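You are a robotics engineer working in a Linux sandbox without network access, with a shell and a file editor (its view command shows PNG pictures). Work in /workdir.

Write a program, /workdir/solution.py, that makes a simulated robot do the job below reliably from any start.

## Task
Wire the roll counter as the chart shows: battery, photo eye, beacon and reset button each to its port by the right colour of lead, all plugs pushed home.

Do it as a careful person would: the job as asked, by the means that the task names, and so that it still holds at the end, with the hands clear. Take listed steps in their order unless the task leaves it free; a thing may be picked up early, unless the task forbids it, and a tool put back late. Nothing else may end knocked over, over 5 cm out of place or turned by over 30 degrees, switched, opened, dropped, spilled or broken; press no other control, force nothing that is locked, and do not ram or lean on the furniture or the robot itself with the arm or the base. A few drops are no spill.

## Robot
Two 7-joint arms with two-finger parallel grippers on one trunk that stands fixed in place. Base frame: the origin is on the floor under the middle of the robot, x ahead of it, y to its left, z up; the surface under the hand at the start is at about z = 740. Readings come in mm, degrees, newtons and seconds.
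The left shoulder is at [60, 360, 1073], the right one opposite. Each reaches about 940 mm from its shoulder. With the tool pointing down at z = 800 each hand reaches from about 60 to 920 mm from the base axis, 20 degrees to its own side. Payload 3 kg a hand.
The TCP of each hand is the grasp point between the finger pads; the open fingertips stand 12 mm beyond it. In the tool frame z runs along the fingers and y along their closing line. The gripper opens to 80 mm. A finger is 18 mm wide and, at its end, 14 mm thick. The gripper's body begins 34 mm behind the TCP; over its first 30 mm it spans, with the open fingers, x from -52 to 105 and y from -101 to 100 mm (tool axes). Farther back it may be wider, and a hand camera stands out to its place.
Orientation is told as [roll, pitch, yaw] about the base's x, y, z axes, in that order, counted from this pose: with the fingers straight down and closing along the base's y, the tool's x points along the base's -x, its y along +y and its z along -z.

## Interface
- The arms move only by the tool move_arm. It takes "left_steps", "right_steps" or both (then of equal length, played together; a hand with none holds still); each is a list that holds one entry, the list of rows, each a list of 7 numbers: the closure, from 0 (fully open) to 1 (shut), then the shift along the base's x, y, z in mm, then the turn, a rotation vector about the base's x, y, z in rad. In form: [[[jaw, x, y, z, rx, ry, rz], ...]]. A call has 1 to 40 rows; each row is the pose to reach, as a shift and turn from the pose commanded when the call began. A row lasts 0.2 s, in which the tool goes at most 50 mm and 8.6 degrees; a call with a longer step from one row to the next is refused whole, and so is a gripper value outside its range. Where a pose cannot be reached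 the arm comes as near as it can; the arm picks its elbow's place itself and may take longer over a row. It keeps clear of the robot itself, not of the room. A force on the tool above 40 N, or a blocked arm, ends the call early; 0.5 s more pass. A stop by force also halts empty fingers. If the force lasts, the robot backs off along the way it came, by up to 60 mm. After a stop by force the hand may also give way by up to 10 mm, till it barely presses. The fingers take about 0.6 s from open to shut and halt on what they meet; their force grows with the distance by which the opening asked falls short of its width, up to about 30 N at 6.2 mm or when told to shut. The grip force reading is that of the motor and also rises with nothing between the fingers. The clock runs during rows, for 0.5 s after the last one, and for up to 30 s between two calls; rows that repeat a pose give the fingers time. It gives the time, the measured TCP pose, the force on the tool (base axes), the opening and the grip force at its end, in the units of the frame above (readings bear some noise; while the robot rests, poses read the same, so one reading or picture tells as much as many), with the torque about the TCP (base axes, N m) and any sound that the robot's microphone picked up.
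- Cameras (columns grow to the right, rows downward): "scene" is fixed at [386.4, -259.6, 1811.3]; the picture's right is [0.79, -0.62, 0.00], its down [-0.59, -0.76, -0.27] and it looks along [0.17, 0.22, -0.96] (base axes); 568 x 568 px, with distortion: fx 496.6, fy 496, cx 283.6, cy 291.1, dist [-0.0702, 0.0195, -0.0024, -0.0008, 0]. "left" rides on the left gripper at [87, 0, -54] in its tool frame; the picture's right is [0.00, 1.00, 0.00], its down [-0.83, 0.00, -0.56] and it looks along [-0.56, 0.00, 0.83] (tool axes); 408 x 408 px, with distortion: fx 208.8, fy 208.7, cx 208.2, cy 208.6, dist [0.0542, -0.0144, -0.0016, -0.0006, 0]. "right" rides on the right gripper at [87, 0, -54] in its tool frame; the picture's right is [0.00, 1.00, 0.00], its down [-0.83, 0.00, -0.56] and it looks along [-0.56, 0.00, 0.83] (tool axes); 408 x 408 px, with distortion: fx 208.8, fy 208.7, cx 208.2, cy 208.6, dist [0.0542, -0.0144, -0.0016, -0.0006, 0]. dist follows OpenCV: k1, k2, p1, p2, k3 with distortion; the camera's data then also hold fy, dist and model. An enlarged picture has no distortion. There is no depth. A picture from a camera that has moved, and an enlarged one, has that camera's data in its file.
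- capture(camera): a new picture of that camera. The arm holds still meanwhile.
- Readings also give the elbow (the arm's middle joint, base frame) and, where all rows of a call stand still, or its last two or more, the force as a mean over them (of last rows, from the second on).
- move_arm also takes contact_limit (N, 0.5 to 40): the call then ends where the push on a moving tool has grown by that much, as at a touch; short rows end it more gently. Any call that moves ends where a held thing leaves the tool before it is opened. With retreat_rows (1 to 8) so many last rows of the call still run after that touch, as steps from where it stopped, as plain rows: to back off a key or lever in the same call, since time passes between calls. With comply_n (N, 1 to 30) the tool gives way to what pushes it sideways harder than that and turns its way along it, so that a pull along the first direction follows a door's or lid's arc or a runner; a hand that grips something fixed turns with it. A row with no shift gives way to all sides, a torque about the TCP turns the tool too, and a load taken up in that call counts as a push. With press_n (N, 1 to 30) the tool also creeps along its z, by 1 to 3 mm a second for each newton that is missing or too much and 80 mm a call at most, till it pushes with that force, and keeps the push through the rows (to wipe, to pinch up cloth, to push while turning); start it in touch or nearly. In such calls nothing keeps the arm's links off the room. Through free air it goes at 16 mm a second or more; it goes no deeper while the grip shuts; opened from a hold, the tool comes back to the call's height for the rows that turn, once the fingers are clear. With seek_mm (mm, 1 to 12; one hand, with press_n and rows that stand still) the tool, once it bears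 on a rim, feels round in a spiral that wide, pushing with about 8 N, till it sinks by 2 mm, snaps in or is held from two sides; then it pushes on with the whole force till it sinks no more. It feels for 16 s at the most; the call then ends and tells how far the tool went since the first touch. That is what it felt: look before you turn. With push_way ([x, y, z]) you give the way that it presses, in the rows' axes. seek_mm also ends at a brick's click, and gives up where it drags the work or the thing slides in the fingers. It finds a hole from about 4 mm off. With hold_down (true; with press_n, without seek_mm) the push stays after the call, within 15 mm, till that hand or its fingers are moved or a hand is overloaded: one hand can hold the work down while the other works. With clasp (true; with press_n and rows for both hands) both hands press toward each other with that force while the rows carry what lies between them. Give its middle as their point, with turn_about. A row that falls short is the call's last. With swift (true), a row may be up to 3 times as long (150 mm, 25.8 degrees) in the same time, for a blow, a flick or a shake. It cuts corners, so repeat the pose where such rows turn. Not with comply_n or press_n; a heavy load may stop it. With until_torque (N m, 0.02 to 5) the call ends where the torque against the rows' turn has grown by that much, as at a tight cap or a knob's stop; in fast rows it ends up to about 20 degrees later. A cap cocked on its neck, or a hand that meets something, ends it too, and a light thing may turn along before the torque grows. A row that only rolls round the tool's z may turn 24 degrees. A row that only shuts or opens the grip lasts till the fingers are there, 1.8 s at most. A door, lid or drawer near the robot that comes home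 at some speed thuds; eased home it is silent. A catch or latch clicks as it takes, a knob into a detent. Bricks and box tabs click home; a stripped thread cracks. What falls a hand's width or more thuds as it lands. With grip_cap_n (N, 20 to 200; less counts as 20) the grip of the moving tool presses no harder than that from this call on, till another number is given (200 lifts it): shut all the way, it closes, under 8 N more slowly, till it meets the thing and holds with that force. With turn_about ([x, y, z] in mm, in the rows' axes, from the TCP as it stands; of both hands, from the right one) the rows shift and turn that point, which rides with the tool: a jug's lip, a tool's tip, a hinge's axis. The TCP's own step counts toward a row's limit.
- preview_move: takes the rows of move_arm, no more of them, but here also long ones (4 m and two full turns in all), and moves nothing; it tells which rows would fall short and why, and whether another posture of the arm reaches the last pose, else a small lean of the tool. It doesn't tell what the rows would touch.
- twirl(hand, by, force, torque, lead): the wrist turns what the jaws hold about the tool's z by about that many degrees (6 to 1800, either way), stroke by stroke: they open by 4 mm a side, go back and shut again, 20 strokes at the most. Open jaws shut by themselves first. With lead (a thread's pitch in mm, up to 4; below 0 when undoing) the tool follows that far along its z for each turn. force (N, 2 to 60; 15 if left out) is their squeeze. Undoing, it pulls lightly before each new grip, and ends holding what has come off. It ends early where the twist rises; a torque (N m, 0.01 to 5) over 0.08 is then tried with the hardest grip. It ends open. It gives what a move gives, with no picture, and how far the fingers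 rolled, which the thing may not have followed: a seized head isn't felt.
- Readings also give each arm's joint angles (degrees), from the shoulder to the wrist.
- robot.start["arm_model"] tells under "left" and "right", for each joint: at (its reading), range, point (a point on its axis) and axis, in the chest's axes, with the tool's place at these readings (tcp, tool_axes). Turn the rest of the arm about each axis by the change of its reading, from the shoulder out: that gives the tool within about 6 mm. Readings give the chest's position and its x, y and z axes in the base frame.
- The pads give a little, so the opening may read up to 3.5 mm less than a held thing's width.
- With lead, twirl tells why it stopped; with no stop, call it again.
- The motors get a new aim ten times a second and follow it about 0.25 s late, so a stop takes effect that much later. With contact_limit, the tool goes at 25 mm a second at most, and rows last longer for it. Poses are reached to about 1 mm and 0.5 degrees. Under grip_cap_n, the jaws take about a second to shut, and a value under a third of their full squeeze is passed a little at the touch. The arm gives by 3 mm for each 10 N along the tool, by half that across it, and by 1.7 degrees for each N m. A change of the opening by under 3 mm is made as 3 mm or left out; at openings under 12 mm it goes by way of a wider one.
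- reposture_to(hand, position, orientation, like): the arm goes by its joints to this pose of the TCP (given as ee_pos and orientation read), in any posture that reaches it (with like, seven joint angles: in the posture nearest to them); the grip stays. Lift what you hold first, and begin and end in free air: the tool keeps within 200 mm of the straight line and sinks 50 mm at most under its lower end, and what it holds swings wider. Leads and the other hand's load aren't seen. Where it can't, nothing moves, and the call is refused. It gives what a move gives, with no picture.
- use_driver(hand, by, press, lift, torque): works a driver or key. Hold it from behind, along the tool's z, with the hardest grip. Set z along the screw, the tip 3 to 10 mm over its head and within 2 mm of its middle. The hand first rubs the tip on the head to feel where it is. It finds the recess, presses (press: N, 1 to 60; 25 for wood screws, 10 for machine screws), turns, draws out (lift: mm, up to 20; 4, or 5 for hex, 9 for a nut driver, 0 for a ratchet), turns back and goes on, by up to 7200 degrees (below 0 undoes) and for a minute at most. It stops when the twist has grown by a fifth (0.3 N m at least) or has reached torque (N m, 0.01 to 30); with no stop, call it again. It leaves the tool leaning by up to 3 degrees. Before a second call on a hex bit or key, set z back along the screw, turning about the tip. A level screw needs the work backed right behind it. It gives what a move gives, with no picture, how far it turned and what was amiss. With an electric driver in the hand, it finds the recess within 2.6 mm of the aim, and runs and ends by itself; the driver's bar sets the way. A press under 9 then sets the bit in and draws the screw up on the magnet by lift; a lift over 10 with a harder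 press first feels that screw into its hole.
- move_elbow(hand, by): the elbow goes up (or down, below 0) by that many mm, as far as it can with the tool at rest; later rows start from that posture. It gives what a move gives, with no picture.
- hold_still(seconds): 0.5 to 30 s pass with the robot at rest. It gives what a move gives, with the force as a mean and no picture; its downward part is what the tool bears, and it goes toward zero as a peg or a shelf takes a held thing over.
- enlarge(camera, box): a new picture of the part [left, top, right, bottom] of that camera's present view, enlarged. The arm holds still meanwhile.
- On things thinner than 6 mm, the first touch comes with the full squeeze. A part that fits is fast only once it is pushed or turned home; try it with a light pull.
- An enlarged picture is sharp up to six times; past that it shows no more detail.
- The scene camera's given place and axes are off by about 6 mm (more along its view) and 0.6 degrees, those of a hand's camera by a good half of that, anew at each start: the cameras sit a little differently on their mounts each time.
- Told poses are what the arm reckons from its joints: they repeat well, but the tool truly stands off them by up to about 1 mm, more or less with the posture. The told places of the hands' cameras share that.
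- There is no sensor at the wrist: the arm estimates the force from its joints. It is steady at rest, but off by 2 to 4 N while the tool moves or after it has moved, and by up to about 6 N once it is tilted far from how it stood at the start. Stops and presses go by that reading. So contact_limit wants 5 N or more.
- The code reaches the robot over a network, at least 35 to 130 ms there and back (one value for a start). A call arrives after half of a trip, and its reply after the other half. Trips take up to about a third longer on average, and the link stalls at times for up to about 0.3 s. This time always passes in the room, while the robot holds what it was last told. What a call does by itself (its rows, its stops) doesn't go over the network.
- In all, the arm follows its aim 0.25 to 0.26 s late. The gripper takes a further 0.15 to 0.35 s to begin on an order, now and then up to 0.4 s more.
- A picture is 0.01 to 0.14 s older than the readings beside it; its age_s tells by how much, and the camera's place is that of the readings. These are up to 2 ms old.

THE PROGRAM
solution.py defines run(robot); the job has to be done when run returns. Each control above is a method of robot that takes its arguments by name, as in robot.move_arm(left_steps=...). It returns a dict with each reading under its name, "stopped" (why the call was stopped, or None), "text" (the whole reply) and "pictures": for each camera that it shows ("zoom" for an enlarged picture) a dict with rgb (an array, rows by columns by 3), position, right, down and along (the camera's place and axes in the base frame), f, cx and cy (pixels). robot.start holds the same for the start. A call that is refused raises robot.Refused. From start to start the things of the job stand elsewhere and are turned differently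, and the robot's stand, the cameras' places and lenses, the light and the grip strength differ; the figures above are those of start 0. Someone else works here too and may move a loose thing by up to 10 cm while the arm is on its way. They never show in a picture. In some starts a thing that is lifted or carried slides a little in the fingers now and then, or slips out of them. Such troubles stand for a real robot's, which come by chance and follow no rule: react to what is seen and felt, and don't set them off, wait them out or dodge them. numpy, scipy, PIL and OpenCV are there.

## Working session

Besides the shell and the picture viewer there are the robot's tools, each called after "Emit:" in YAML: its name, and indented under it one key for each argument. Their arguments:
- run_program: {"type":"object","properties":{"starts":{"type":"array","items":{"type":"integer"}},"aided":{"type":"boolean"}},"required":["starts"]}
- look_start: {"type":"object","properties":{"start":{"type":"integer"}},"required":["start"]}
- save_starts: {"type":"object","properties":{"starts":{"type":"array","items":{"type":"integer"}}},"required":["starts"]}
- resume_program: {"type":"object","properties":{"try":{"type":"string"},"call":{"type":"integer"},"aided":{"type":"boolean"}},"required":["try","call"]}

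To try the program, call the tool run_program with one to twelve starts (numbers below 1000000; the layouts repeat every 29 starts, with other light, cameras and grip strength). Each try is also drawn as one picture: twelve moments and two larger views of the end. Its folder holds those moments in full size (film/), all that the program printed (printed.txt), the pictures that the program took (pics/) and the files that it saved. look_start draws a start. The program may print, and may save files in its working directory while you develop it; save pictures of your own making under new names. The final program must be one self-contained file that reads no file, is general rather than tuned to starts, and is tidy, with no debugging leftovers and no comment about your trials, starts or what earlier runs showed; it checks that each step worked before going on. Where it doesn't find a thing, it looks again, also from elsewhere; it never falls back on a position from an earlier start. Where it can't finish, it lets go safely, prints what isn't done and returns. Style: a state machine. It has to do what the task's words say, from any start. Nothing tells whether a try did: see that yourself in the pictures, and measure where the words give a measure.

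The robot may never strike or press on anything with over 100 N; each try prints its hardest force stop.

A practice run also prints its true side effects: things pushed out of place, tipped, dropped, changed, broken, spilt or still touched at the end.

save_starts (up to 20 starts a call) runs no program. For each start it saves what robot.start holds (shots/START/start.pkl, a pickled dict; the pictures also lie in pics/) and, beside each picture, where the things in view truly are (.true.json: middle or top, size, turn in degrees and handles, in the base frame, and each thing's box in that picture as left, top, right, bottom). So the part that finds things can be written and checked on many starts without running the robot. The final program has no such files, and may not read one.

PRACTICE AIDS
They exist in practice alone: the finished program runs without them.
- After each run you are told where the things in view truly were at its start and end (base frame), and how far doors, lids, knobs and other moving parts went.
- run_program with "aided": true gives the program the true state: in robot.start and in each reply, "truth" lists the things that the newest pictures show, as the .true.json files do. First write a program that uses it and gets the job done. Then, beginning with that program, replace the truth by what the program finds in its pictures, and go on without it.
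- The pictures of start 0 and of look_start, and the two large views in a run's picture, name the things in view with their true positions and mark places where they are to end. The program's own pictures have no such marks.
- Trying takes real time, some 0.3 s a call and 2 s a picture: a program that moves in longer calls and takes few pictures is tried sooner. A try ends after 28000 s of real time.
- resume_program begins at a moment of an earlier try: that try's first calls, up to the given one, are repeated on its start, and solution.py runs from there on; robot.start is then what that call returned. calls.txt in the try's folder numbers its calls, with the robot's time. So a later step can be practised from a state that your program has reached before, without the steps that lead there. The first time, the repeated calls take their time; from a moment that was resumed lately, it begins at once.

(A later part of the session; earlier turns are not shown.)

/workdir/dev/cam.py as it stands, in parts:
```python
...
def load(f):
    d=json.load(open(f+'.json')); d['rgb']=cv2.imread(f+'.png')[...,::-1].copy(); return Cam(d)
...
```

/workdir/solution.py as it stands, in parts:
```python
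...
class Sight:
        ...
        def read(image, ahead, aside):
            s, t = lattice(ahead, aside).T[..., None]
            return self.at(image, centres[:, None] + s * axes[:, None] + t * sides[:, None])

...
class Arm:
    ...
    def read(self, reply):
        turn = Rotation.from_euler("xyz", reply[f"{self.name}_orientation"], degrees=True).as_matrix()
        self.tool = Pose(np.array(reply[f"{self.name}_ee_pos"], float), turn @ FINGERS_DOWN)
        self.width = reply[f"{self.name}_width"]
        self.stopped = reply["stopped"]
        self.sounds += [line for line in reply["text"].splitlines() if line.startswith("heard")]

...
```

Emit:
run_program:
  starts: [544107,978289,225936,45656,544498,414574,910678,232729,10287,112185]

```text
start 544107: the program ran to its end; ended at 377 s after 291 calls; force stops 0; side effects: none; picture: runs/029_start544107/film.png
truly, at the start (base frame, mm): blue lead middle [791.0, -485.0, 743.0]; blue plug middle [877.0, -403.0, 747.0], turned -57.0 degrees; blue plug middle [900.0, -440.0, 747.0], turned -57.0 degrees; red lead middle [723.0, 308.0, 743.0]; red plug middle [835.0, 338.0, 747.0], turned -86.0 degrees; red plug middle [838.0, 294.0, 747.0], turned -86.0 degrees; green lead middle [791.0, -266.0, 743.0]; green plug middle [908.0, -240.0, 747.0], turned -120.0 degrees; green plug middle [886.0, -278.0, 747.0], turned -120.0 degrees; yellow lead middle [794.0, 392.0, 743.0]; yellow plug middle [904.0, 435.0, 747.0], turned -79.0 degrees; yellow plug middle [912.0, 392.0, 747.0], turned -79.0 degrees
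truly, at the end (base frame, mm): blue lead middle [610.0, -37.0, 769.0]; blue plug middle [697.0, -143.0, 780.0], turned -90.0 degrees; blue plug middle [697.0, 68.0, 780.0], turned -90.0 degrees; red lead middle [614.0, 119.0, 765.0]; red plug middle [695.0, 23.0, 780.0], turned -90.0 degrees; red plug middle [695.0, 225.0, 780.0], turned -89.0 degrees; green lead middle [615.0, -119.0, 765.0]; green plug middle [705.0, -225.0, 780.0], turned -90.0 degrees; green plug middle [705.0, -22.0, 780.0], turned -90.0 degrees; yellow lead middle [601.0, 47.0, 768.0]; yellow plug middle [697.0, -67.0, 780.0], turned -90.0 degrees; yellow plug middle [697.0, 143.0, 780.0], turned -90.0 degrees

start 978289: the program ran to its end; ended at 339 s after 272 calls; force stops 0; side effects: none; picture: runs/029_start978289/film.png
truly, at the start (base frame, mm): blue lead middle [813.0, -393.0, 744.0]; blue plug middle [905.0, -324.0, 747.0], turned -57.0 degrees; blue plug middle [929.0, -361.0, 747.0], turned -57.0 degrees; red lead middle [570.0, 351.0, 743.0]; red plug middle [686.0, 340.0, 747.0], turned -106.0 degrees; red plug middle [674.0, 298.0, 747.0], turned -106.0 degrees; green lead middle [698.0, -361.0, 743.0]; green plug middle [822.0, -336.0, 747.0], turned -89.0 degrees; green plug middle [822.0, -380.0, 747.0], turned -89.0 degrees; yellow lead middle [628.0, 443.0, 743.0]; yellow plug middle [746.0, 455.0, 747.0], turned -95.0 degrees; yellow plug middle [742.0, 412.0, 747.0], turned -95.0 degrees
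truly, at the end (base frame, mm): blue lead middle [612.0, -38.0, 769.0]; blue plug middle [697.0, -143.0, 780.0], turned -90.0 degrees; blue plug middle [697.0, 68.0, 780.0], turned -90.0 degrees; red lead middle [615.0, 120.0, 766.0]; red plug middle [695.0, 23.0, 780.0], turned -90.0 degrees; red plug middle [695.0, 225.0, 780.0], turned -90.0 degrees; green lead middle [612.0, -122.0, 766.0]; green plug middle [705.0, -225.0, 780.0], turned -90.0 degrees; green plug middle [705.0, -22.0, 780.0], turned -90.0 degrees; yellow lead middle [601.0, 47.0, 768.0]; yellow plug middle [697.0, -67.0, 780.0], turned -90.0 degrees; yellow plug middle [697.0, 143.0, 780.0], turned -90.0 degrees

start 225936: the program ran to its end; ended at 502 s after 390 calls; force stops 0; side effects: none; picture: runs/029_start225936/film.png
truly, at the start (base frame, mm): blue lead middle [603.0, -496.0, 743.0]; blue plug middle [715.0, -460.0, 747.0], turned -83.0 degrees; blue plug middle [720.0, -503.0, 747.0], turned -83.0 degrees; red lead middle [768.0, 200.0, 792.0]; red plug middle [829.0, 266.0, 747.0], turned -57.0 degrees; red plug middle [853.0, 229.0, 747.0], turned -57.0 degrees; green lead middle [559.0, -307.0, 743.0]; green plug middle [678.0, -347.0, 747.0], turned -119.0 degrees; green plug middle [657.0, -386.0, 747.0], turned -119.0 degrees; yellow lead middle [658.0, 298.0, 743.0]; yellow plug middle [748.0, 375.0, 747.0], turned -60.0 degrees; yellow plug middle [770.0, 337.0, 747.0], turned -60.0 degrees
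truly, at the end (base frame, mm): blue lead middle [611.0, -88.0, 769.0]; blue plug middle [697.0, -193.0, 780.0], turned -90.0 degrees; blue plug middle [697.0, 17.0, 780.0], turned -90.0 degrees; red lead middle [632.0, 73.0, 767.0]; red plug middle [695.0, 175.0, 780.0], turned -89.0 degrees; red plug middle [695.0, -27.0, 780.0], turned -90.0 degrees; green lead middle [613.0, -172.0, 765.0]; green plug middle [705.0, -275.0, 780.0], turned -90.0 degrees; green plug middle [705.0, -72.0, 780.0], turned -90.0 degrees; yellow lead middle [613.0, -11.0, 766.0]; yellow plug middle [697.0, -117.0, 780.0], turned -91.0 degrees; yellow plug middle [697.0, 93.0, 780.0], turned -90.0 degrees

start 45656: the program ran to its end; ended at 478 s after 354 calls; force stops 0; side effects: none; picture: runs/029_start45656/film.png
truly, at the start (base frame, mm): blue lead middle [754.0, -509.0, 743.0]; blue plug middle [844.0, -433.0, 747.0], turned -61.0 degrees; blue plug middle [866.0, -472.0, 747.0], turned -61.0 degrees; red lead middle [646.0, 302.0, 743.0]; red plug middle [752.0, 349.0, 747.0], turned -77.0 degrees; red plug middle [762.0, 306.0, 747.0], turned -77.0 degrees; green lead middle [605.0, -273.0, 743.0]; green plug middle [724.0, -315.0, 747.0], turned -120.0 degrees; green plug middle [701.0, -354.0, 747.0], turned -120.0 degrees; yellow lead middle [761.0, 373.0, 743.0]; yellow plug middle [840.0, 358.0, 747.0], turned -66.0 degrees; yellow plug middle [858.0, 318.0, 747.0], turned -66.0 degrees
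truly, at the end (base frame, mm): blue lead middle [614.0, -37.0, 764.0]; blue plug middle [697.0, -143.0, 780.0], turned -90.0 degrees; blue plug middle [697.0, 67.0, 780.0], turned -90.0 degrees; red lead middle [613.0, 124.0, 761.0]; red plug middle [695.0, 23.0, 780.0], turned -91.0 degrees; red plug middle [695.0, 225.0, 780.0], turned -89.0 degrees; green lead middle [613.0, -123.0, 765.0]; green plug middle [705.0, -225.0, 780.0], turned -90.0 degrees; green plug middle [705.0, -22.0, 780.0], turned -90.0 degrees; yellow lead middle [621.0, 37.0, 764.0]; yellow plug middle [697.0, -67.0, 780.0], turned -90.0 degrees; yellow plug middle [697.0, 143.0, 780.0], turned -89.0 degrees

start 544498: the program ran to its end; ended at 389 s after 288 calls; force stops 0; side effects: none; picture: runs/029_start544498/film.png
truly, at the start (base frame, mm): blue lead middle [799.0, -233.0, 743.0]; blue plug middle [918.0, -211.0, 747.0], turned -101.0 degrees; blue plug middle [910.0, -254.0, 747.0], turned -101.0 degrees; red lead middle [605.0, 388.0, 743.0]; red plug middle [716.0, 419.0, 747.0], turned -85.0 degrees; red plug middle [720.0, 376.0, 747.0], turned -85.0 degrees; green lead middle [541.0, -262.0, 743.0]; green plug middle [666.0, -245.0, 747.0], turned -92.0 degrees; green plug middle [664.0, -289.0, 747.0], turned -92.0 degrees; yellow lead middle [724.0, 457.0, 743.0]; yellow plug middle [841.0, 465.0, 747.0], turned -95.0 degrees; yellow plug middle [837.0, 421.0, 747.0], turned -95.0 degrees
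truly, at the end (base frame, mm): blue lead middle [611.0, 15.0, 768.0]; blue plug middle [697.0, -93.0, 780.0], turned -90.0 degrees; blue plug middle [697.0, 118.0, 780.0], turned -90.0 degrees; red lead middle [614.0, 169.0, 765.0]; red plug middle [695.0, 73.0, 780.0], turned -90.0 degrees; red plug middle [694.0, 275.0, 779.0], turned -89.0 degrees; green lead middle [610.0, -73.0, 768.0]; green plug middle [705.0, -175.0, 780.0], turned -90.0 degrees; green plug middle [705.0, 28.0, 780.0], turned -90.0 degrees; yellow lead middle [601.0, 97.0, 768.0]; yellow plug middle [697.0, -17.0, 780.0], turned -90.0 degrees; yellow plug middle [697.0, 193.0, 780.0], turned -90.0 degrees

start 414574: the program ran to its end; ended at 468 s after 331 calls; force stops 0; side effects: none; picture: runs/029_start414574/film.png
truly, at the start (base frame, mm): blue lead middle [764.0, -319.0, 743.0]; blue plug middle [866.0, -258.0, 747.0], turned -70.0 degrees; blue plug middle [880.0, -300.0, 747.0], turned -70.0 degrees; red lead middle [777.0, 318.0, 743.0]; red plug middle [893.0, 314.0, 747.0], turned -103.0 degrees; red plug middle [883.0, 271.0, 747.0], turned -103.0 degrees; green lead middle [684.0, -393.0, 744.0]; green plug middle [782.0, -314.0, 747.0], turned -56.0 degrees; green plug middle [799.0, -347.0, 747.0], turned -59.0 degrees; yellow lead middle [709.0, 454.0, 743.0]; yellow plug middle [825.0, 474.0, 747.0], turned -91.0 degrees; yellow plug middle [824.0, 430.0, 747.0], turned -91.0 degrees
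truly, at the end (base frame, mm): blue lead middle [607.0, -38.0, 771.0]; blue plug middle [697.0, -143.0, 780.0], turned -90.0 degrees; blue plug middle [697.0, 68.0, 780.0], turned -90.0 degrees; red lead middle [614.0, 123.0, 761.0]; red plug middle [695.0, 23.0, 780.0], turned -90.0 degrees; red plug middle [695.0, 225.0, 780.0], turned -90.0 degrees; green lead middle [611.0, -126.0, 772.0]; green plug middle [705.0, -22.0, 780.0], turned 90.0 degrees; green plug middle [705.0, -225.0, 780.0], turned 90.0 degrees; yellow lead middle [612.0, 39.0, 767.0]; yellow plug middle [697.0, -67.0, 780.0], turned -90.0 degrees; yellow plug middle [697.0, 143.0, 780.0], turned -90.0 degrees

start 910678: the program ran to its end; ended at 363 s after 286 calls; force stops 0; side effects: none; picture: runs/029_start910678/film.png
truly, at the start (base frame, mm): blue lead middle [830.0, -425.0, 743.0]; blue plug middle [913.0, -341.0, 747.0], turned -56.0 degrees; blue plug middle [938.0, -378.0, 747.0], turned -56.0 degrees; red lead middle [552.0, 326.0, 743.0]; red plug middle [665.0, 301.0, 747.0], turned -113.0 degrees; red plug middle [648.0, 261.0, 747.0], turned -113.0 degrees; green lead middle [695.0, -381.0, 743.0]; green plug middle [813.0, -335.0, 747.0], turned -79.0 degrees; green plug middle [821.0, -379.0, 747.0], turned -79.0 degrees; yellow lead middle [710.0, 406.0, 743.0]; yellow plug middle [827.0, 423.0, 747.0], turned -92.0 degrees; yellow plug middle [825.0, 379.0, 747.0], turned -92.0 degrees
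truly, at the end (base frame, mm): blue lead middle [612.0, -36.0, 767.0]; blue plug middle [697.0, -143.0, 780.0], turned -91.0 degrees; blue plug middle [697.0, 67.0, 780.0], turned -90.0 degrees; red lead middle [614.0, 123.0, 761.0]; red plug middle [695.0, 23.0, 780.0], turned -90.0 degrees; red plug middle [695.0, 225.0, 780.0], turned -90.0 degrees; green lead middle [607.0, -125.0, 770.0]; green plug middle [705.0, -225.0, 780.0], turned -90.0 degrees; green plug middle [705.0, -23.0, 780.0], turned -90.0 degrees; yellow lead middle [611.0, 39.0, 766.0]; yellow plug middle [697.0, -67.0, 780.0], turned -90.0 degrees; yellow plug middle [697.0, 143.0, 780.0], turned -90.0 degrees

start 232729: the program ran to its end; ended at 358 s after 275 calls; force stops 0; side effects: none; picture: runs/029_start232729/film.png
truly, at the start (base frame, mm): blue lead middle [558.0, -489.0, 743.0]; blue plug middle [674.0, -464.0, 747.0], turned -89.0 degrees; blue plug middle [675.0, -508.0, 747.0], turned -89.0 degrees; red lead middle [787.0, 255.0, 743.0]; red plug middle [896.0, 215.0, 747.0], turned -121.0 degrees; red plug middle [873.0, 177.0, 747.0], turned -121.0 degrees; green lead middle [585.0, -360.0, 743.0]; green plug middle [709.0, -341.0, 747.0], turned -91.0 degrees; green plug middle [708.0, -385.0, 747.0], turned -91.0 degrees; yellow lead middle [782.0, 315.0, 743.0]; yellow plug middle [872.0, 314.0, 747.0], turned -66.0 degrees; yellow plug middle [890.0, 274.0, 747.0], turned -66.0 degrees
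truly, at the end (base frame, mm): blue lead middle [610.0, -87.0, 770.0]; blue plug middle [697.0, -193.0, 780.0], turned -90.0 degrees; blue plug middle [697.0, 18.0, 780.0], turned -90.0 degrees; red lead middle [617.0, 69.0, 770.0]; red plug middle [695.0, -27.0, 780.0], turned -90.0 degrees; red plug middle [695.0, 175.0, 780.0], turned -90.0 degrees; green lead middle [612.0, -172.0, 766.0]; green plug middle [705.0, -275.0, 780.0], turned -90.0 degrees; green plug middle [705.0, -72.0, 780.0], turned -90.0 degrees; yellow lead middle [609.0, -7.0, 768.0]; yellow plug middle [697.0, -117.0, 780.0], turned -90.0 degrees; yellow plug middle [697.0, 93.0, 780.0], turned -90.0 degrees

start 10287: the program ran to its end; ended at 482 s after 356 calls; force stops 0; side effects: none; picture: runs/029_start10287/film.png
truly, at the start (base frame, mm): blue lead middle [796.0, -354.0, 743.0]; blue plug middle [900.0, -306.0, 747.0], turned -113.0 degrees; blue plug middle [883.0, -346.0, 747.0], turned -113.0 degrees; red lead middle [796.0, 330.0, 743.0]; red plug middle [912.0, 326.0, 747.0], turned -103.0 degrees; red plug middle [902.0, 283.0, 747.0], turned -103.0 degrees; green lead middle [616.0, -353.0, 743.0]; green plug middle [736.0, -315.0, 747.0], turned -83.0 degrees; green plug middle [742.0, -359.0, 747.0], turned -83.0 degrees; yellow lead middle [628.0, 368.0, 743.0]; yellow plug middle [714.0, 448.0, 747.0], turned -58.0 degrees; yellow plug middle [737.0, 411.0, 747.0], turned -58.0 degrees
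truly, at the end (base frame, mm): blue lead middle [618.0, -35.0, 769.0]; blue plug middle [697.0, -143.0, 780.0], turned -90.0 degrees; blue plug middle [697.0, 68.0, 780.0], turned -90.0 degrees; red lead middle [622.0, 119.0, 762.0]; red plug middle [695.0, 23.0, 780.0], turned -90.0 degrees; red plug middle [694.0, 225.0, 779.0], turned -90.0 degrees; green lead middle [612.0, -123.0, 766.0]; green plug middle [705.0, -225.0, 780.0], turned -90.0 degrees; green plug middle [705.0, -22.0, 780.0], turned -90.0 degrees; yellow lead middle [600.0, 51.0, 765.0]; yellow plug middle [697.0, -67.0, 780.0], turned -90.0 degrees; yellow plug middle [697.0, 143.0, 780.0], turned -90.0 degrees

start 112185: the program ran to its end; ended at 432 s after 323 calls; force stops 0; side effects: none; picture: runs/029_start112185/film.png
truly, at the start (base frame, mm): blue lead middle [621.0, -461.0, 743.0]; blue plug middle [710.0, -383.0, 747.0], turned -59.0 degrees; blue plug middle [732.0, -421.0, 747.0], turned -59.0 degrees; red lead middle [619.0, 426.0, 743.0]; red plug middle [730.0, 396.0, 747.0], turned -116.0 degrees; red plug middle [711.0, 356.0, 747.0], turned -116.0 degrees; green lead middle [778.0, -225.0, 743.0]; green plug middle [904.0, -213.0, 747.0], turned -116.0 degrees; green plug middle [885.0, -253.0, 747.0], turned -116.0 degrees; yellow lead middle [756.0, 357.0, 747.0]; yellow plug middle [873.0, 365.0, 747.0], turned -97.0 degrees; yellow plug middle [868.0, 322.0, 747.0], turned -97.0 degrees
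truly, at the end (base frame, mm): blue lead middle [608.0, 12.0, 770.0]; blue plug middle [697.0, -93.0, 780.0], turned -90.0 degrees; blue plug middle [697.0, 118.0, 780.0], turned -90.0 degrees; red lead middle [625.0, 171.0, 763.0]; red plug middle [695.0, 275.0, 780.0], turned -89.0 degrees; red plug middle [695.0, 73.0, 780.0], turned -90.0 degrees; green lead middle [614.0, -69.0, 764.0]; green plug middle [705.0, -175.0, 780.0], turned -90.0 degrees; green plug middle [705.0, 28.0, 780.0], turned -90.0 degrees; yellow lead middle [615.0, 90.0, 766.0]; yellow plug middle [697.0, -17.0, 780.0], turned -91.0 degrees; yellow plug middle [697.0, 193.0, 780.0], turned -89.0 degrees
```

```bash
cd /workdir; wc -c runs/029*/printed.txt | tail -1; cat dev/ends.py; python3 - <<'EOF'
import ast,collections
t=ast.parse(open('solution.py').read())
used=collections.Counter([n.id for n in ast.walk(t) if isinstance(n,ast.Name) and isinstance(n.ctx,ast.Load)]+[n.attr for n in ast.walk(t) if isinstance(n,ast.Attribute) and isinstance(n.ctx,ast.Load)])
defs=[n.name for n in ast.walk(t) if isinstance(n,(ast.FunctionDef,ast.ClassDef))]+[n.id for n in ast.walk(t) if isinstance(n,ast.Name) and isinstance(n.ctx,ast.Store)]+[n.attr for n in ast.walk(t) if isinstance(n,ast.Attribute) and isinstance(n.ctx,ast.Store)]+[a.asname or a.name for n in ast.walk(t) if isinstance(n,(ast.Import,ast.ImportFrom)) for a in n.names]
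print('unused',sorted({d for d in defs if not used[d]}))
import builtins
args={a.arg for n in ast.walk(t) if isinstance(n,ast.arguments) for a in n.args+n.kwonlyargs+[x for x in(n.vararg,n.kwarg) if x]}|{n.name for n in ast.walk(t) if isinstance(n,ast.ExceptHandler)}
print('undefined',{n.id for n in ast.walk(t) if isinstance(n,ast.Name)}-set(defs)-args-set(dir(builtins)))
EOF
python3 dev/ends.py 200 029_start544498 029_start10287 029_start225936
```

```text
0 total
import glob,os,cv2,sys,numpy as np
rows=[]
for r in sys.argv[2:]:
    F=sorted(glob.glob(f'/workdir/runs/{r}/pics/*zoom*.png'),key=lambda f:int(os.path.basename(f).split('_')[0]))[-8:]
    s=int(sys.argv[1]); ims=[cv2.resize(cv2.imread(f)[::-1,::-1],(s,s),interpolation=cv2.INTER_AREA) for f in F]
    rows+=[np.hstack(ims[:4]),np.hstack(ims[4:])] if s>200 else [np.hstack(ims)]
cv2.imwrite('/workdir/view/a.png',np.vstack(rows))
unused ['_', '__init__', '__matmul__']
undefined set()
```

View /workdir/view/a.png

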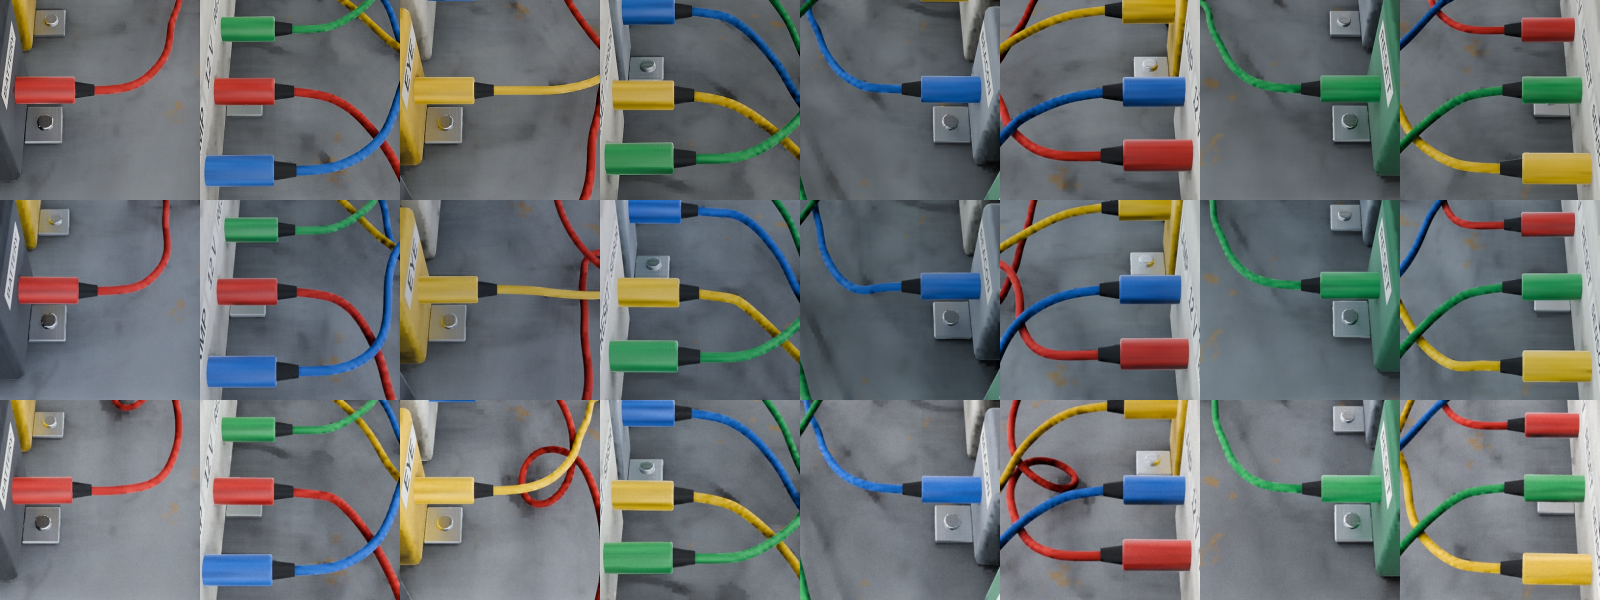

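```bash
cd /workdir; cat > dev/t33.py <<'EOF'
import pickle,glob,os,collections
C=collections.Counter()
for f in sorted(glob.glob('runs/0[12]*/log.pkl')):
    run=os.path.basename(os.path.dirname(f))
    if run<'012' or run[:3] in('024','026'): continue
    L=[e for e in pickle.load(open(f,'rb')) if e['truth'] and 'battery' in e['plugged']]
    seq=[]
    for e in L:
        P=[t for t in e['truth'] if t['name']=='red plug' and t['centre'][2]>775 and t['centre'][0]>685]
        if P:
            t=max(P,key=lambda t:t['centre'][1]); v=(int(t['centre'][0])%50,int(t['centre'][2]),t['tilt'])
            if t['centre'][1]>110 and (not seq or seq[-1][0]!=v): seq.append((v,e['state'][:6],e['socket']))
    if seq:
        C[seq[-1][0]]+=1
        if seq[-1][0][0]!=45: print(run,seq[:7])
print(C)
EOF
python3 dev/t33.py | cut -c1-330
```

```text
012_start82 [((44, 780, 90), 'survey', '12 V')]
016_start292 [((45, 780, 89), 'survey', '12 V'), ((44, 780, 90), 'carry', '12 V')]
027_start644965 [((45, 780, 90), 'survey', '12 V'), ((44, 781, 88), 'carry', 'photo eye'), ((44, 781, 89), 'shift_', 'SENSOR'), ((44, 780, 89), 'carry', 'SENSOR')]
028_start190546 [((44, 779, 92), 'survey', '12 V')]
Counter({(45, 780, 90): 64, (45, 780, 91): 13, (44, 780, 90): 2, (44, 780, 89): 1, (44, 779, 92): 1})
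```

Emit:
run_program:
  starts: [711590,363312,565773,187441,63934,806637,783343,878271,9510,346325]

```text
start 711590: the program ran to its end; ended at 380 s after 294 calls; force stops 1, the hardest at 40 N; side effects: none; picture: runs/030_start711590/film.png
truly, at the start (base frame, mm): blue lead middle [797.0, -304.0, 743.0]; blue plug middle [907.0, -260.0, 747.0], turned -79.0 degrees; blue plug middle [915.0, -303.0, 747.0], turned -79.0 degrees; red lead middle [744.0, 446.0, 743.0]; red plug middle [855.0, 478.0, 747.0], turned -84.0 degrees; red plug middle [860.0, 435.0, 747.0], turned -84.0 degrees; green lead middle [601.0, -238.0, 743.0]; green plug middle [722.0, -202.0, 747.0], turned -84.0 degrees; green plug middle [727.0, -246.0, 747.0], turned -84.0 degrees; yellow lead middle [579.0, 551.0, 743.0]; yellow plug middle [697.0, 562.0, 747.0], turned -95.0 degrees; yellow plug middle [693.0, 518.0, 747.0], turned -95.0 degrees
truly, at the end (base frame, mm): blue lead middle [610.0, 63.0, 768.0]; blue plug middle [697.0, -43.0, 780.0], turned -90.0 degrees; red lead middle [614.0, 223.0, 761.0]; red plug middle [695.0, 123.0, 780.0], turned -90.0 degrees; red plug middle [695.0, 325.0, 780.0], turned -90.0 degrees; green lead middle [612.0, -22.0, 766.0]; green plug middle [705.0, -125.0, 780.0], turned -90.0 degrees; green plug middle [705.0, 78.0, 780.0], turned -90.0 degrees; yellow lead middle [613.0, 139.0, 766.0]; yellow plug middle [697.0, 33.0, 780.0], turned -90.0 degrees; yellow plug middle [697.0, 243.0, 780.0], turned -90.0 degrees

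start 363312: the program ran to its end; ended at 361 s after 284 calls; force stops 0; side effects: none; picture: runs/030_start363312/film.png
truly, at the start (base frame, mm): blue lead middle [622.0, -419.0, 743.0]; blue plug middle [739.0, -404.0, 747.0], turned -94.0 degrees; blue plug middle [736.0, -448.0, 747.0], turned -94.0 degrees; red lead middle [738.0, 289.0, 744.0]; red plug middle [848.0, 299.0, 747.0], turned -85.0 degrees; red plug middle [852.0, 255.0, 747.0], turned -85.0 degrees; green lead middle [719.0, -290.0, 743.0]; green plug middle [845.0, -308.0, 747.0], turned -112.0 degrees; green plug middle [828.0, -349.0, 747.0], turned -112.0 degrees; yellow lead middle [775.0, 331.0, 743.0]; yellow plug middle [876.0, 392.0, 747.0], turned -69.0 degrees; yellow plug middle [891.0, 351.0, 747.0], turned -69.0 degrees
truly, at the end (base frame, mm): blue lead middle [610.0, -37.0, 769.0]; blue plug middle [697.0, -143.0, 780.0], turned -90.0 degrees; red lead middle [614.0, 124.0, 761.0]; red plug middle [695.0, 23.0, 780.0], turned -90.0 degrees; red plug middle [695.0, 225.0, 780.0], turned -90.0 degrees; green lead middle [612.0, -121.0, 765.0]; green plug middle [705.0, -225.0, 780.0], turned -90.0 degrees; green plug middle [705.0, -22.0, 780.0], turned -90.0 degrees; yellow lead middle [611.0, 39.0, 767.0]; yellow plug middle [697.0, -67.0, 780.0], turned -90.0 degrees; yellow plug middle [697.0, 143.0, 780.0], turned -90.0 degrees

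start 565773: the program ran to its end; ended at 347 s after 277 calls; force stops 0; side effects: none; picture: runs/030_start565773/film.png
truly, at the start (base frame, mm): blue lead middle [744.0, -487.0, 743.0]; blue plug middle [848.0, -432.0, 747.0], turned -73.0 degrees; blue plug middle [861.0, -474.0, 747.0], turned -73.0 degrees; red lead middle [545.0, 250.0, 743.0]; red plug middle [655.0, 286.0, 747.0], turned -82.0 degrees; red plug middle [661.0, 243.0, 747.0], turned -82.0 degrees; green lead middle [720.0, -327.0, 743.0]; green plug middle [843.0, -311.0, 747.0], turned -119.0 degrees; green plug middle [822.0, -350.0, 747.0], turned -119.0 degrees; yellow lead middle [804.0, 368.0, 743.0]; yellow plug middle [919.0, 340.0, 747.0], turned -114.0 degrees; yellow plug middle [901.0, 300.0, 747.0], turned -114.0 degrees
truly, at the end (base frame, mm): blue lead middle [610.0, -88.0, 769.0]; blue plug middle [697.0, -193.0, 780.0], turned -90.0 degrees; blue plug middle [697.0, 18.0, 780.0], turned -90.0 degrees; red lead middle [614.0, 73.0, 761.0]; red plug middle [695.0, -27.0, 780.0], turned -90.0 degrees; red plug middle [695.0, 175.0, 780.0], turned -90.0 degrees; green lead middle [618.0, -178.0, 766.0]; green plug middle [705.0, -275.0, 780.0], turned -90.0 degrees; green plug middle [705.0, -72.0, 780.0], turned -90.0 degrees; yellow lead middle [611.0, -11.0, 767.0]; yellow plug middle [697.0, -117.0, 780.0], turned -90.0 degrees; yellow plug middle [697.0, 93.0, 780.0], turned -90.0 degrees

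start 187441: the program ran to its end; ended at 383 s after 299 calls; force stops 0; side effects: none; picture: runs/030_start187441/film.png
truly, at the start (base frame, mm): blue lead middle [616.0, -457.0, 743.0]; blue plug middle [728.0, -494.0, 747.0], turned -119.0 degrees; blue plug middle [707.0, -532.0, 747.0], turned -119.0 degrees; red lead middle [596.0, 190.0, 743.0]; red plug middle [693.0, 254.0, 747.0], turned -68.0 degrees; red plug middle [710.0, 213.0, 747.0], turned -68.0 degrees; green lead middle [783.0, -447.0, 743.0]; green plug middle [885.0, -380.0, 747.0], turned -67.0 degrees; green plug middle [902.0, -421.0, 747.0], turned -67.0 degrees; yellow lead middle [761.0, 264.0, 743.0]; yellow plug middle [868.0, 224.0, 747.0], turned -115.0 degrees; yellow plug middle [850.0, 184.0, 747.0], turned -115.0 degrees
truly, at the end (base frame, mm): blue lead middle [607.0, -137.0, 770.0]; blue plug middle [697.0, -243.0, 780.0], turned -91.0 degrees; blue plug middle [697.0, -32.0, 780.0], turned -90.0 degrees; red lead middle [615.0, 20.0, 766.0]; red plug middle [695.0, -77.0, 780.0], turned -90.0 degrees; red plug middle [695.0, 125.0, 780.0], turned -90.0 degrees; green lead middle [610.0, -229.0, 774.0]; green plug middle [705.0, -325.0, 780.0], turned -90.0 degrees; green plug middle [705.0, -122.0, 780.0], turned -90.0 degrees; yellow lead middle [601.0, -53.0, 769.0]; yellow plug middle [697.0, -167.0, 780.0], turned -90.0 degrees; yellow plug middle [697.0, 43.0, 780.0], turned -90.0 degrees

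start 63934: the program ran to its end; ended at 395 s after 288 calls; force stops 0; side effects: none; picture: runs/030_start63934/film.png
truly, at the start (base frame, mm): blue lead middle [651.0, -547.0, 743.0]; blue plug middle [768.0, -526.0, 747.0], turned -91.0 degrees; blue plug middle [767.0, -570.0, 747.0], turned -91.0 degrees; red lead middle [670.0, 227.0, 743.0]; red plug middle [785.0, 237.0, 747.0], turned -96.0 degrees; red plug middle [781.0, 194.0, 747.0], turned -96.0 degrees; green lead middle [779.0, -367.0, 743.0]; green plug middle [883.0, -312.0, 747.0], turned -113.0 degrees; green plug middle [866.0, -352.0, 747.0], turned -113.0 degrees; yellow lead middle [792.0, 267.0, 743.0]; yellow plug middle [866.0, 233.0, 747.0], turned -79.0 degrees; yellow plug middle [874.0, 190.0, 747.0], turned -79.0 degrees
truly, at the end (base frame, mm): blue lead middle [613.0, -136.0, 764.0]; blue plug middle [697.0, -243.0, 780.0], turned -90.0 degrees; blue plug middle [697.0, -32.0, 780.0], turned -90.0 degrees; red lead middle [612.0, 25.0, 763.0]; red plug middle [695.0, -77.0, 780.0], turned -90.0 degrees; red plug middle [695.0, 125.0, 780.0], turned -90.0 degrees; green lead middle [620.0, -224.0, 765.0]; green plug middle [705.0, -325.0, 780.0], turned -90.0 degrees; green plug middle [705.0, -122.0, 780.0], turned -90.0 degrees; yellow lead middle [627.0, -68.0, 768.0]; yellow plug middle [697.0, -167.0, 780.0], turned -90.0 degrees; yellow plug middle [696.0, 43.0, 780.0], turned -89.0 degrees

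start 806637: the program ran to its end; ended at 410 s after 303 calls; force stops 0; side effects: none; picture: runs/030_start806637/film.png
truly, at the start (base frame, mm): blue lead middle [802.0, -288.0, 743.0]; blue plug middle [893.0, -213.0, 747.0], turned -62.0 degrees; blue plug middle [914.0, -252.0, 747.0], turned -62.0 degrees; red lead middle [751.0, 394.0, 743.0]; red plug middle [857.0, 434.0, 747.0], turned -75.0 degrees; red plug middle [868.0, 392.0, 747.0], turned -75.0 degrees; green lead middle [606.0, -149.0, 743.0]; green plug middle [721.0, -201.0, 747.0], turned -125.0 degrees; green plug middle [696.0, -237.0, 747.0], turned -125.0 degrees; yellow lead middle [586.0, 493.0, 743.0]; yellow plug middle [673.0, 572.0, 747.0], turned -59.0 degrees; yellow plug middle [696.0, 535.0, 747.0], turned -59.0 degrees
truly, at the end (base frame, mm): blue lead middle [612.0, 63.0, 768.0]; blue plug middle [697.0, -43.0, 780.0], turned -90.0 degrees; blue plug middle [697.0, 167.0, 780.0], turned -90.0 degrees; red lead middle [618.0, 221.0, 762.0]; red plug middle [695.0, 123.0, 780.0], turned -90.0 degrees; red plug middle [695.0, 325.0, 780.0], turned -89.0 degrees; green lead middle [611.0, -22.0, 766.0]; green plug middle [705.0, -125.0, 780.0], turned -90.0 degrees; green plug middle [705.0, 78.0, 780.0], turned -90.0 degrees; yellow lead middle [611.0, 139.0, 767.0]; yellow plug middle [697.0, 33.0, 780.0], turned -90.0 degrees; yellow plug middle [697.0, 243.0, 780.0], turned -90.0 degrees

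start 783343: the program ran to its end; ended at 582 s after 372 calls; force stops 0; side effects: none; picture: runs/030_start783343/film.png
truly, at the start (base frame, mm): blue lead middle [629.0, -430.0, 743.0]; blue plug middle [745.0, -412.0, 747.0], turned -92.0 degrees; blue plug middle [744.0, -456.0, 747.0], turned -92.0 degrees; red lead middle [771.0, 275.0, 743.0]; red plug middle [865.0, 292.0, 747.0], turned -62.0 degrees; red plug middle [886.0, 254.0, 747.0], turned -62.0 degrees; green lead middle [754.0, -287.0, 743.0]; green plug middle [881.0, -304.0, 747.0], turned -125.0 degrees; green plug middle [856.0, -340.0, 747.0], turned -125.0 degrees; yellow lead middle [701.0, 388.0, 743.0]; yellow plug middle [786.0, 471.0, 747.0], turned -56.0 degrees; yellow plug middle [810.0, 434.0, 747.0], turned -56.0 degrees
truly, at the end (base frame, mm): blue lead middle [611.0, -37.0, 769.0]; blue plug middle [697.0, -143.0, 780.0], turned -90.0 degrees; blue plug middle [697.0, 68.0, 780.0], turned -90.0 degrees; red lead middle [620.0, 121.0, 763.0]; red plug middle [695.0, 23.0, 780.0], turned -90.0 degrees; red plug middle [695.0, 225.0, 780.0], turned -90.0 degrees; green lead middle [614.0, -118.0, 766.0]; green plug middle [705.0, -225.0, 780.0], turned -90.0 degrees; green plug middle [705.0, -22.0, 780.0], turned -90.0 degrees; yellow lead middle [608.0, 40.0, 769.0]; yellow plug middle [697.0, -67.0, 780.0], turned -90.0 degrees; yellow plug middle [697.0, 143.0, 780.0], turned -90.0 degrees

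start 878271: the program ran to its end; ended at 468 s after 337 calls; force stops 0; side effects: none; picture: runs/030_start878271/film.png
truly, at the start (base frame, mm): blue lead middle [781.0, -413.0, 743.0]; blue plug middle [890.0, -367.0, 747.0], turned -78.0 degrees; blue plug middle [899.0, -410.0, 747.0], turned -78.0 degrees; red lead middle [831.0, 286.0, 744.0]; red plug middle [917.0, 342.0, 747.0], turned -69.0 degrees; red plug middle [933.0, 301.0, 747.0], turned -69.0 degrees; green lead middle [690.0, -302.0, 743.0]; green plug middle [814.0, -282.0, 747.0], turned -91.0 degrees; green plug middle [814.0, -326.0, 747.0], turned -91.0 degrees; yellow lead middle [737.0, 439.0, 743.0]; yellow plug middle [823.0, 521.0, 747.0], turned -57.0 degrees; yellow plug middle [847.0, 484.0, 747.0], turned -57.0 degrees
truly, at the end (base frame, mm): blue lead middle [611.0, 12.0, 770.0]; blue plug middle [697.0, -93.0, 780.0], turned -90.0 degrees; blue plug middle [697.0, 117.0, 780.0], turned -90.0 degrees; red lead middle [626.0, 162.0, 773.0]; red plug middle [695.0, 73.0, 780.0], turned -90.0 degrees; red plug middle [695.0, 275.0, 780.0], turned -90.0 degrees; green lead middle [607.0, -74.0, 770.0]; green plug middle [705.0, -175.0, 780.0], turned -90.0 degrees; green plug middle [705.0, 28.0, 780.0], turned -90.0 degrees; yellow lead middle [604.0, 92.0, 769.0]; yellow plug middle [697.0, -17.0, 780.0], turned -90.0 degrees; yellow plug middle [697.0, 193.0, 780.0], turned -90.0 degrees

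start 9510: the program ran to its end; ended at 359 s after 285 calls; force stops 1, the hardest at 40 N; side effects: none; picture: runs/030_start9510/film.png
truly, at the start (base frame, mm): blue lead middle [744.0, -500.0, 743.0]; blue plug middle [861.0, -501.0, 747.0], turned -100.0 degrees; blue plug middle [855.0, -543.0, 747.0], turned -102.0 degrees; red lead middle [562.0, 275.0, 743.0]; red plug middle [667.0, 231.0, 747.0], turned -121.0 degrees; red plug middle [648.0, 194.0, 747.0], turned -125.0 degrees; green lead middle [714.0, -401.0, 743.0]; green plug middle [848.0, -414.0, 747.0], turned -100.0 degrees; green plug middle [819.0, -445.0, 747.0], turned -100.0 degrees; yellow lead middle [606.0, 343.0, 743.0]; yellow plug middle [725.0, 332.0, 747.0], turned -103.0 degrees; yellow plug middle [712.0, 299.0, 747.0], turned -105.0 degrees
truly, at the end (base frame, mm): blue lead middle [612.0, -137.0, 767.0]; blue plug middle [697.0, -243.0, 780.0], turned -90.0 degrees; blue plug middle [697.0, -32.0, 780.0], turned -90.0 degrees; red lead middle [614.0, 23.0, 761.0]; red plug middle [695.0, -77.0, 780.0], turned -90.0 degrees; red plug middle [695.0, 125.0, 780.0], turned -90.0 degrees; green lead middle [608.0, -223.0, 769.0]; green plug middle [705.0, -325.0, 780.0], turned -90.0 degrees; green plug middle [705.0, -122.0, 780.0], turned -90.0 degrees; yellow lead middle [613.0, -61.0, 766.0]; yellow plug middle [697.0, -167.0, 780.0], turned -90.0 degrees; yellow plug middle [697.0, 43.0, 780.0], turned -90.0 degrees

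start 346325: the program ran to its end; ended at 667 s after 474 calls; force stops 0; side effects: none; picture: runs/030_start346325/film.png
truly, at the start (base frame, mm): blue lead middle [700.0, -374.0, 743.0]; blue plug middle [814.0, -406.0, 747.0], turned -117.0 degrees; blue plug middle [794.0, -446.0, 747.0], turned -117.0 degrees; red lead middle [771.0, 278.0, 743.0]; red plug middle [871.0, 283.0, 747.0], turned -74.0 degrees; red plug middle [883.0, 241.0, 747.0], turned -74.0 degrees; green lead middle [567.0, -332.0, 744.0]; green plug middle [690.0, -305.0, 747.0], turned -88.0 degrees; green plug middle [691.0, -350.0, 748.0], turned -87.0 degrees; yellow lead middle [602.0, 379.0, 743.0]; yellow plug middle [708.0, 431.0, 747.0], turned -75.0 degrees; yellow plug middle [720.0, 389.0, 747.0], turned -75.0 degrees
truly, at the end (base frame, mm): blue lead middle [612.0, -37.0, 767.0]; blue plug middle [697.0, -143.0, 780.0], turned -90.0 degrees; blue plug middle [697.0, 68.0, 780.0], turned -90.0 degrees; red lead middle [627.0, 123.0, 766.0]; red plug middle [695.0, 23.0, 780.0], turned -91.0 degrees; red plug middle [695.0, 225.0, 780.0], turned -89.0 degrees; green lead middle [613.0, -122.0, 765.0]; green plug middle [705.0, -225.0, 780.0], turned -90.0 degrees; green plug middle [705.0, -22.0, 780.0], turned -90.0 degrees; yellow lead middle [614.0, 39.0, 764.0]; yellow plug middle [697.0, -67.0, 780.0], turned -91.0 degrees; yellow plug middle [697.0, 143.0, 780.0], turned -89.0 degrees
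```

```bash
cd /workdir; wc -c runs/030*/printed.txt | tail -1; python3 - <<'EOF'
for r in ('030_start711590','030_start9510'):
    L=[l.split() for l in open(f'runs/{r}/calls.txt')]
    t=0; out=[]
    for l in L:
        d=float(l[1])-t; t=float(l[1])
        if int(l[0])<34 or t>float(L[-1][1])-38: continue
        out.append(f"{d:.1f}" if l[3]=='move_arm' else {'capture':f"\n{l[0]}C",'enlarge':'E','preview_move':'p'}.get(l[3],l[3]))
    print(r,' '.join(out))
EOF
python3 dev/ends.py 200 030_start711590 030_start363312 030_start63934
```

```text
0 total
030_start711590 p 2.2 0.8 p 1.2 0.8 
40C E p 2.2 E p 1.6 1.4 1.4 4.4 5.0 1.0 E 1.2 3.0 2.1 0.8 1.0 p 1.4 0.8 
61C E p 2.8 1.7 0.8 1.4 3.6 1.2 1.4 1.4 p 1.8 0.9 
75C E p 2.2 E p 1.8 1.4 1.4 4.4 1.0 E 1.3 2.9 2.1 0.8 1.0 p 2.2 0.8 
95C E p 1.6 E p 1.7 1.4 1.5 4.2 5.0 0.9 E 1.4 3.2 1.6 0.8 1.1 p 1.8 0.8 
116C E p 4.0 1.5 1.6 3.6 1.1 1.4 1.2 p 2.6 0.8 
129C E p 2.5 E p 1.6 1.3 1.6 6.2 1.0 E 1.1 E 1.3 3.2 1.6 0.8 1.1 p 3.1 0.8 p 1.2 0.8 
154C E p 2.5 E p 1.7 1.4 1.2 4.6 5.0 1.0 E 1.3 3.2 2.0 1.0 1.1 p 1.8 0.8 
175C E p 2.1 1.4 1.8 3.5 1.2 1.4 1.2 p 1.4 0.8 
188C E p 1.8 E p 1.8 0.8 
196C E p 1.8 E p 1.6 1.4 1.4 5.2 1.0 E 1.2 3.2 2.2 0.8 1.0 p 2.6 0.8 
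216C E p 1.8 E p 1.6 1.4 1.4 4.6 5.0 1.0 E 1.3 4.4 2.2 0.8 1.0 p 1.4 0.9 
237C E p 1.9 E p 1.6 1.4 1.4 4.5 1.0 E 1.2 4.4 2.2 1.0 1.0 p
030_start9510 p 2.2 0.7 p 1.2 0.8 
40C E p 1.8 E p 1.6 1.4 1.5 4.6 5.0 0.9 E 1.2 2.9 2.0 2.2 0.7 1.1 p 1.4 0.7 
62C E p 2.4 1.7 0.8 1.7 2.5 1.1 1.3 1.4 p 1.6 0.8 
76C E p 1.6 E p 1.6 1.4 1.3 4.8 0.9 E 1.2 2.9 1.6 0.8 0.9 p 2.2 0.7 
96C E p 2.1 1.4 1.4 2.5 1.0 1.2 1.3 p 1.1 0.8 
109C E p 1.3 E p 1.5 1.3 1.4 4.2 4.9 1.0 E 1.1 3.2 1.6 0.7 1.1 p 1.9 0.8 
130C E p 3.6 1.3 1.4 3.5 1.1 1.4 1.3 p 2.2 0.7 
143C E p 2.4 E p 1.6 1.3 1.4 6.0 0.9 E 1.3 3.2 1.6 0.7 1.0 p 2.9 0.8 p 1.9 1.5 
166C E p 2.0 E p 1.7 1.3 1.3 4.2 5.0 0.9 E 1.2 3.1 2.0 0.9 0.9 p 1.8 0.7 
187C E p 2.1 E p 1.7 1.4 1.3 5.0 0.9 E 1.2 3.1 2.2 0.8 0.9 p 2.6 0.7 
207C E p 1.9 E p 1.6 1.4 1.3 4.4 5.0 0.9 E 1.2 4.4 2.1 1.0 0.9 p 1.4 0.7 
228C E p 1.7 E p 1.7 1.3 1.4 4.6 0.9 E 1.2 4.3 2.2 0.9 1.0 p 3.4
```

View /workdir/view/a.png

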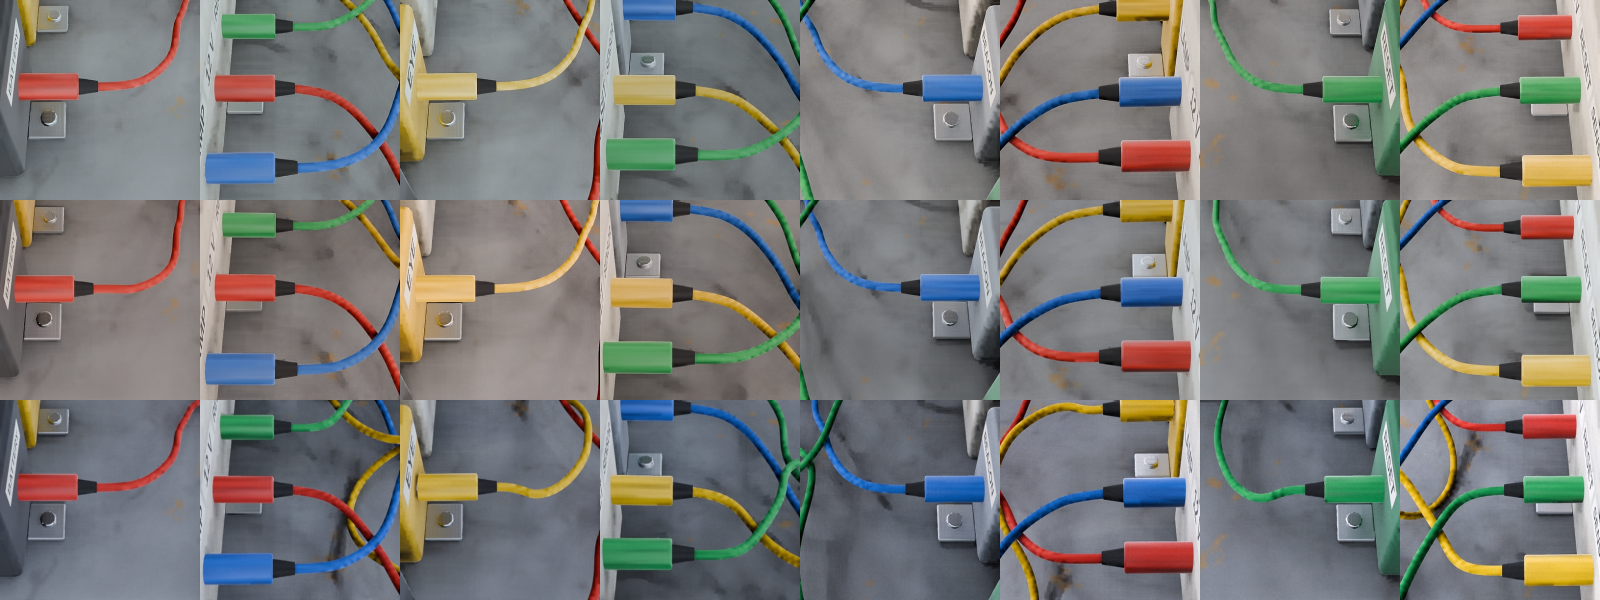

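```bash
cd /workdir; cat > solution.py <<'EOF'
def run(robot):
    s = robot.start
    print(s["stopped"], s["left_ee_pos"], s["left_orientation"], s["left_contact_force"], s["left_width"], s["left_elbow"])
    print([(t["name"], t["centre"], t["yaw"]) for t in s.get("truth", []) if t["name"] == "red plug"])
    r = robot.capture(camera="left")
EOF
```

```text
(no output)
```

Emit:
resume_program:
  try: "030_start711590"
  call: 65
  aided: true

```text
start 711590: the program ran to its end; ended at 74 s after 1 calls; force stops 1, the hardest at 40 N; side effects: none; picture: runs/031_start711590/film.png
truly, at the start (base frame, mm): blue lead middle [797.0, -304.0, 743.0]; blue plug middle [907.0, -260.0, 747.0], turned -79.0 degrees; blue plug middle [915.0, -303.0, 747.0], turned -79.0 degrees; red lead middle [744.0, 446.0, 743.0]; red plug middle [855.0, 478.0, 747.0], turned -84.0 degrees; red plug middle [860.0, 435.0, 747.0], turned -84.0 degrees; green lead middle [601.0, -238.0, 743.0]; green plug middle [722.0, -202.0, 747.0], turned -84.0 degrees; green plug middle [727.0, -246.0, 747.0], turned -84.0 degrees; yellow lead middle [579.0, 551.0, 743.0]; yellow plug middle [697.0, 562.0, 747.0], turned -95.0 degrees; yellow plug middle [693.0, 518.0, 747.0], turned -95.0 degrees
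truly, at the end (base frame, mm): blue lead middle [797.0, -304.0, 743.0]; blue plug middle [907.0, -260.0, 747.0], turned -79.0 degrees; blue plug middle [915.0, -303.0, 747.0], turned -79.0 degrees; red lead middle [576.0, 401.0, 751.0]; red plug middle [650.0, 537.0, 748.0], turned -44.0 degrees; red plug middle [695.0, 325.0, 780.0], turned -90.0 degrees; green lead middle [601.0, -238.0, 743.0]; green plug middle [722.0, -202.0, 747.0], turned -84.0 degrees; green plug middle [727.0, -246.0, 747.0], turned -84.0 degrees; yellow lead middle [576.0, 550.0, 743.0]; yellow plug middle [691.0, 571.0, 747.0], turned -92.0 degrees; yellow plug middle [692.0, 518.0, 747.0], turned -94.0 degrees
stopped in row 1 (left hand): the force on the tool passed its limit at 40 N (the readings are from after the stop); the commanded pose is now the measured one [606.5, 491.4, 752.5] [0.1, 0.0, 44.6] [0.0, 0.1, 2.1] 21.1 [283.9, 487.9, 1274.3]
[('red plug', [650.0, 537.0, 748.0], -44.0), ('red plug', [695.0, 325.0, 780.0], -90.0)]
```

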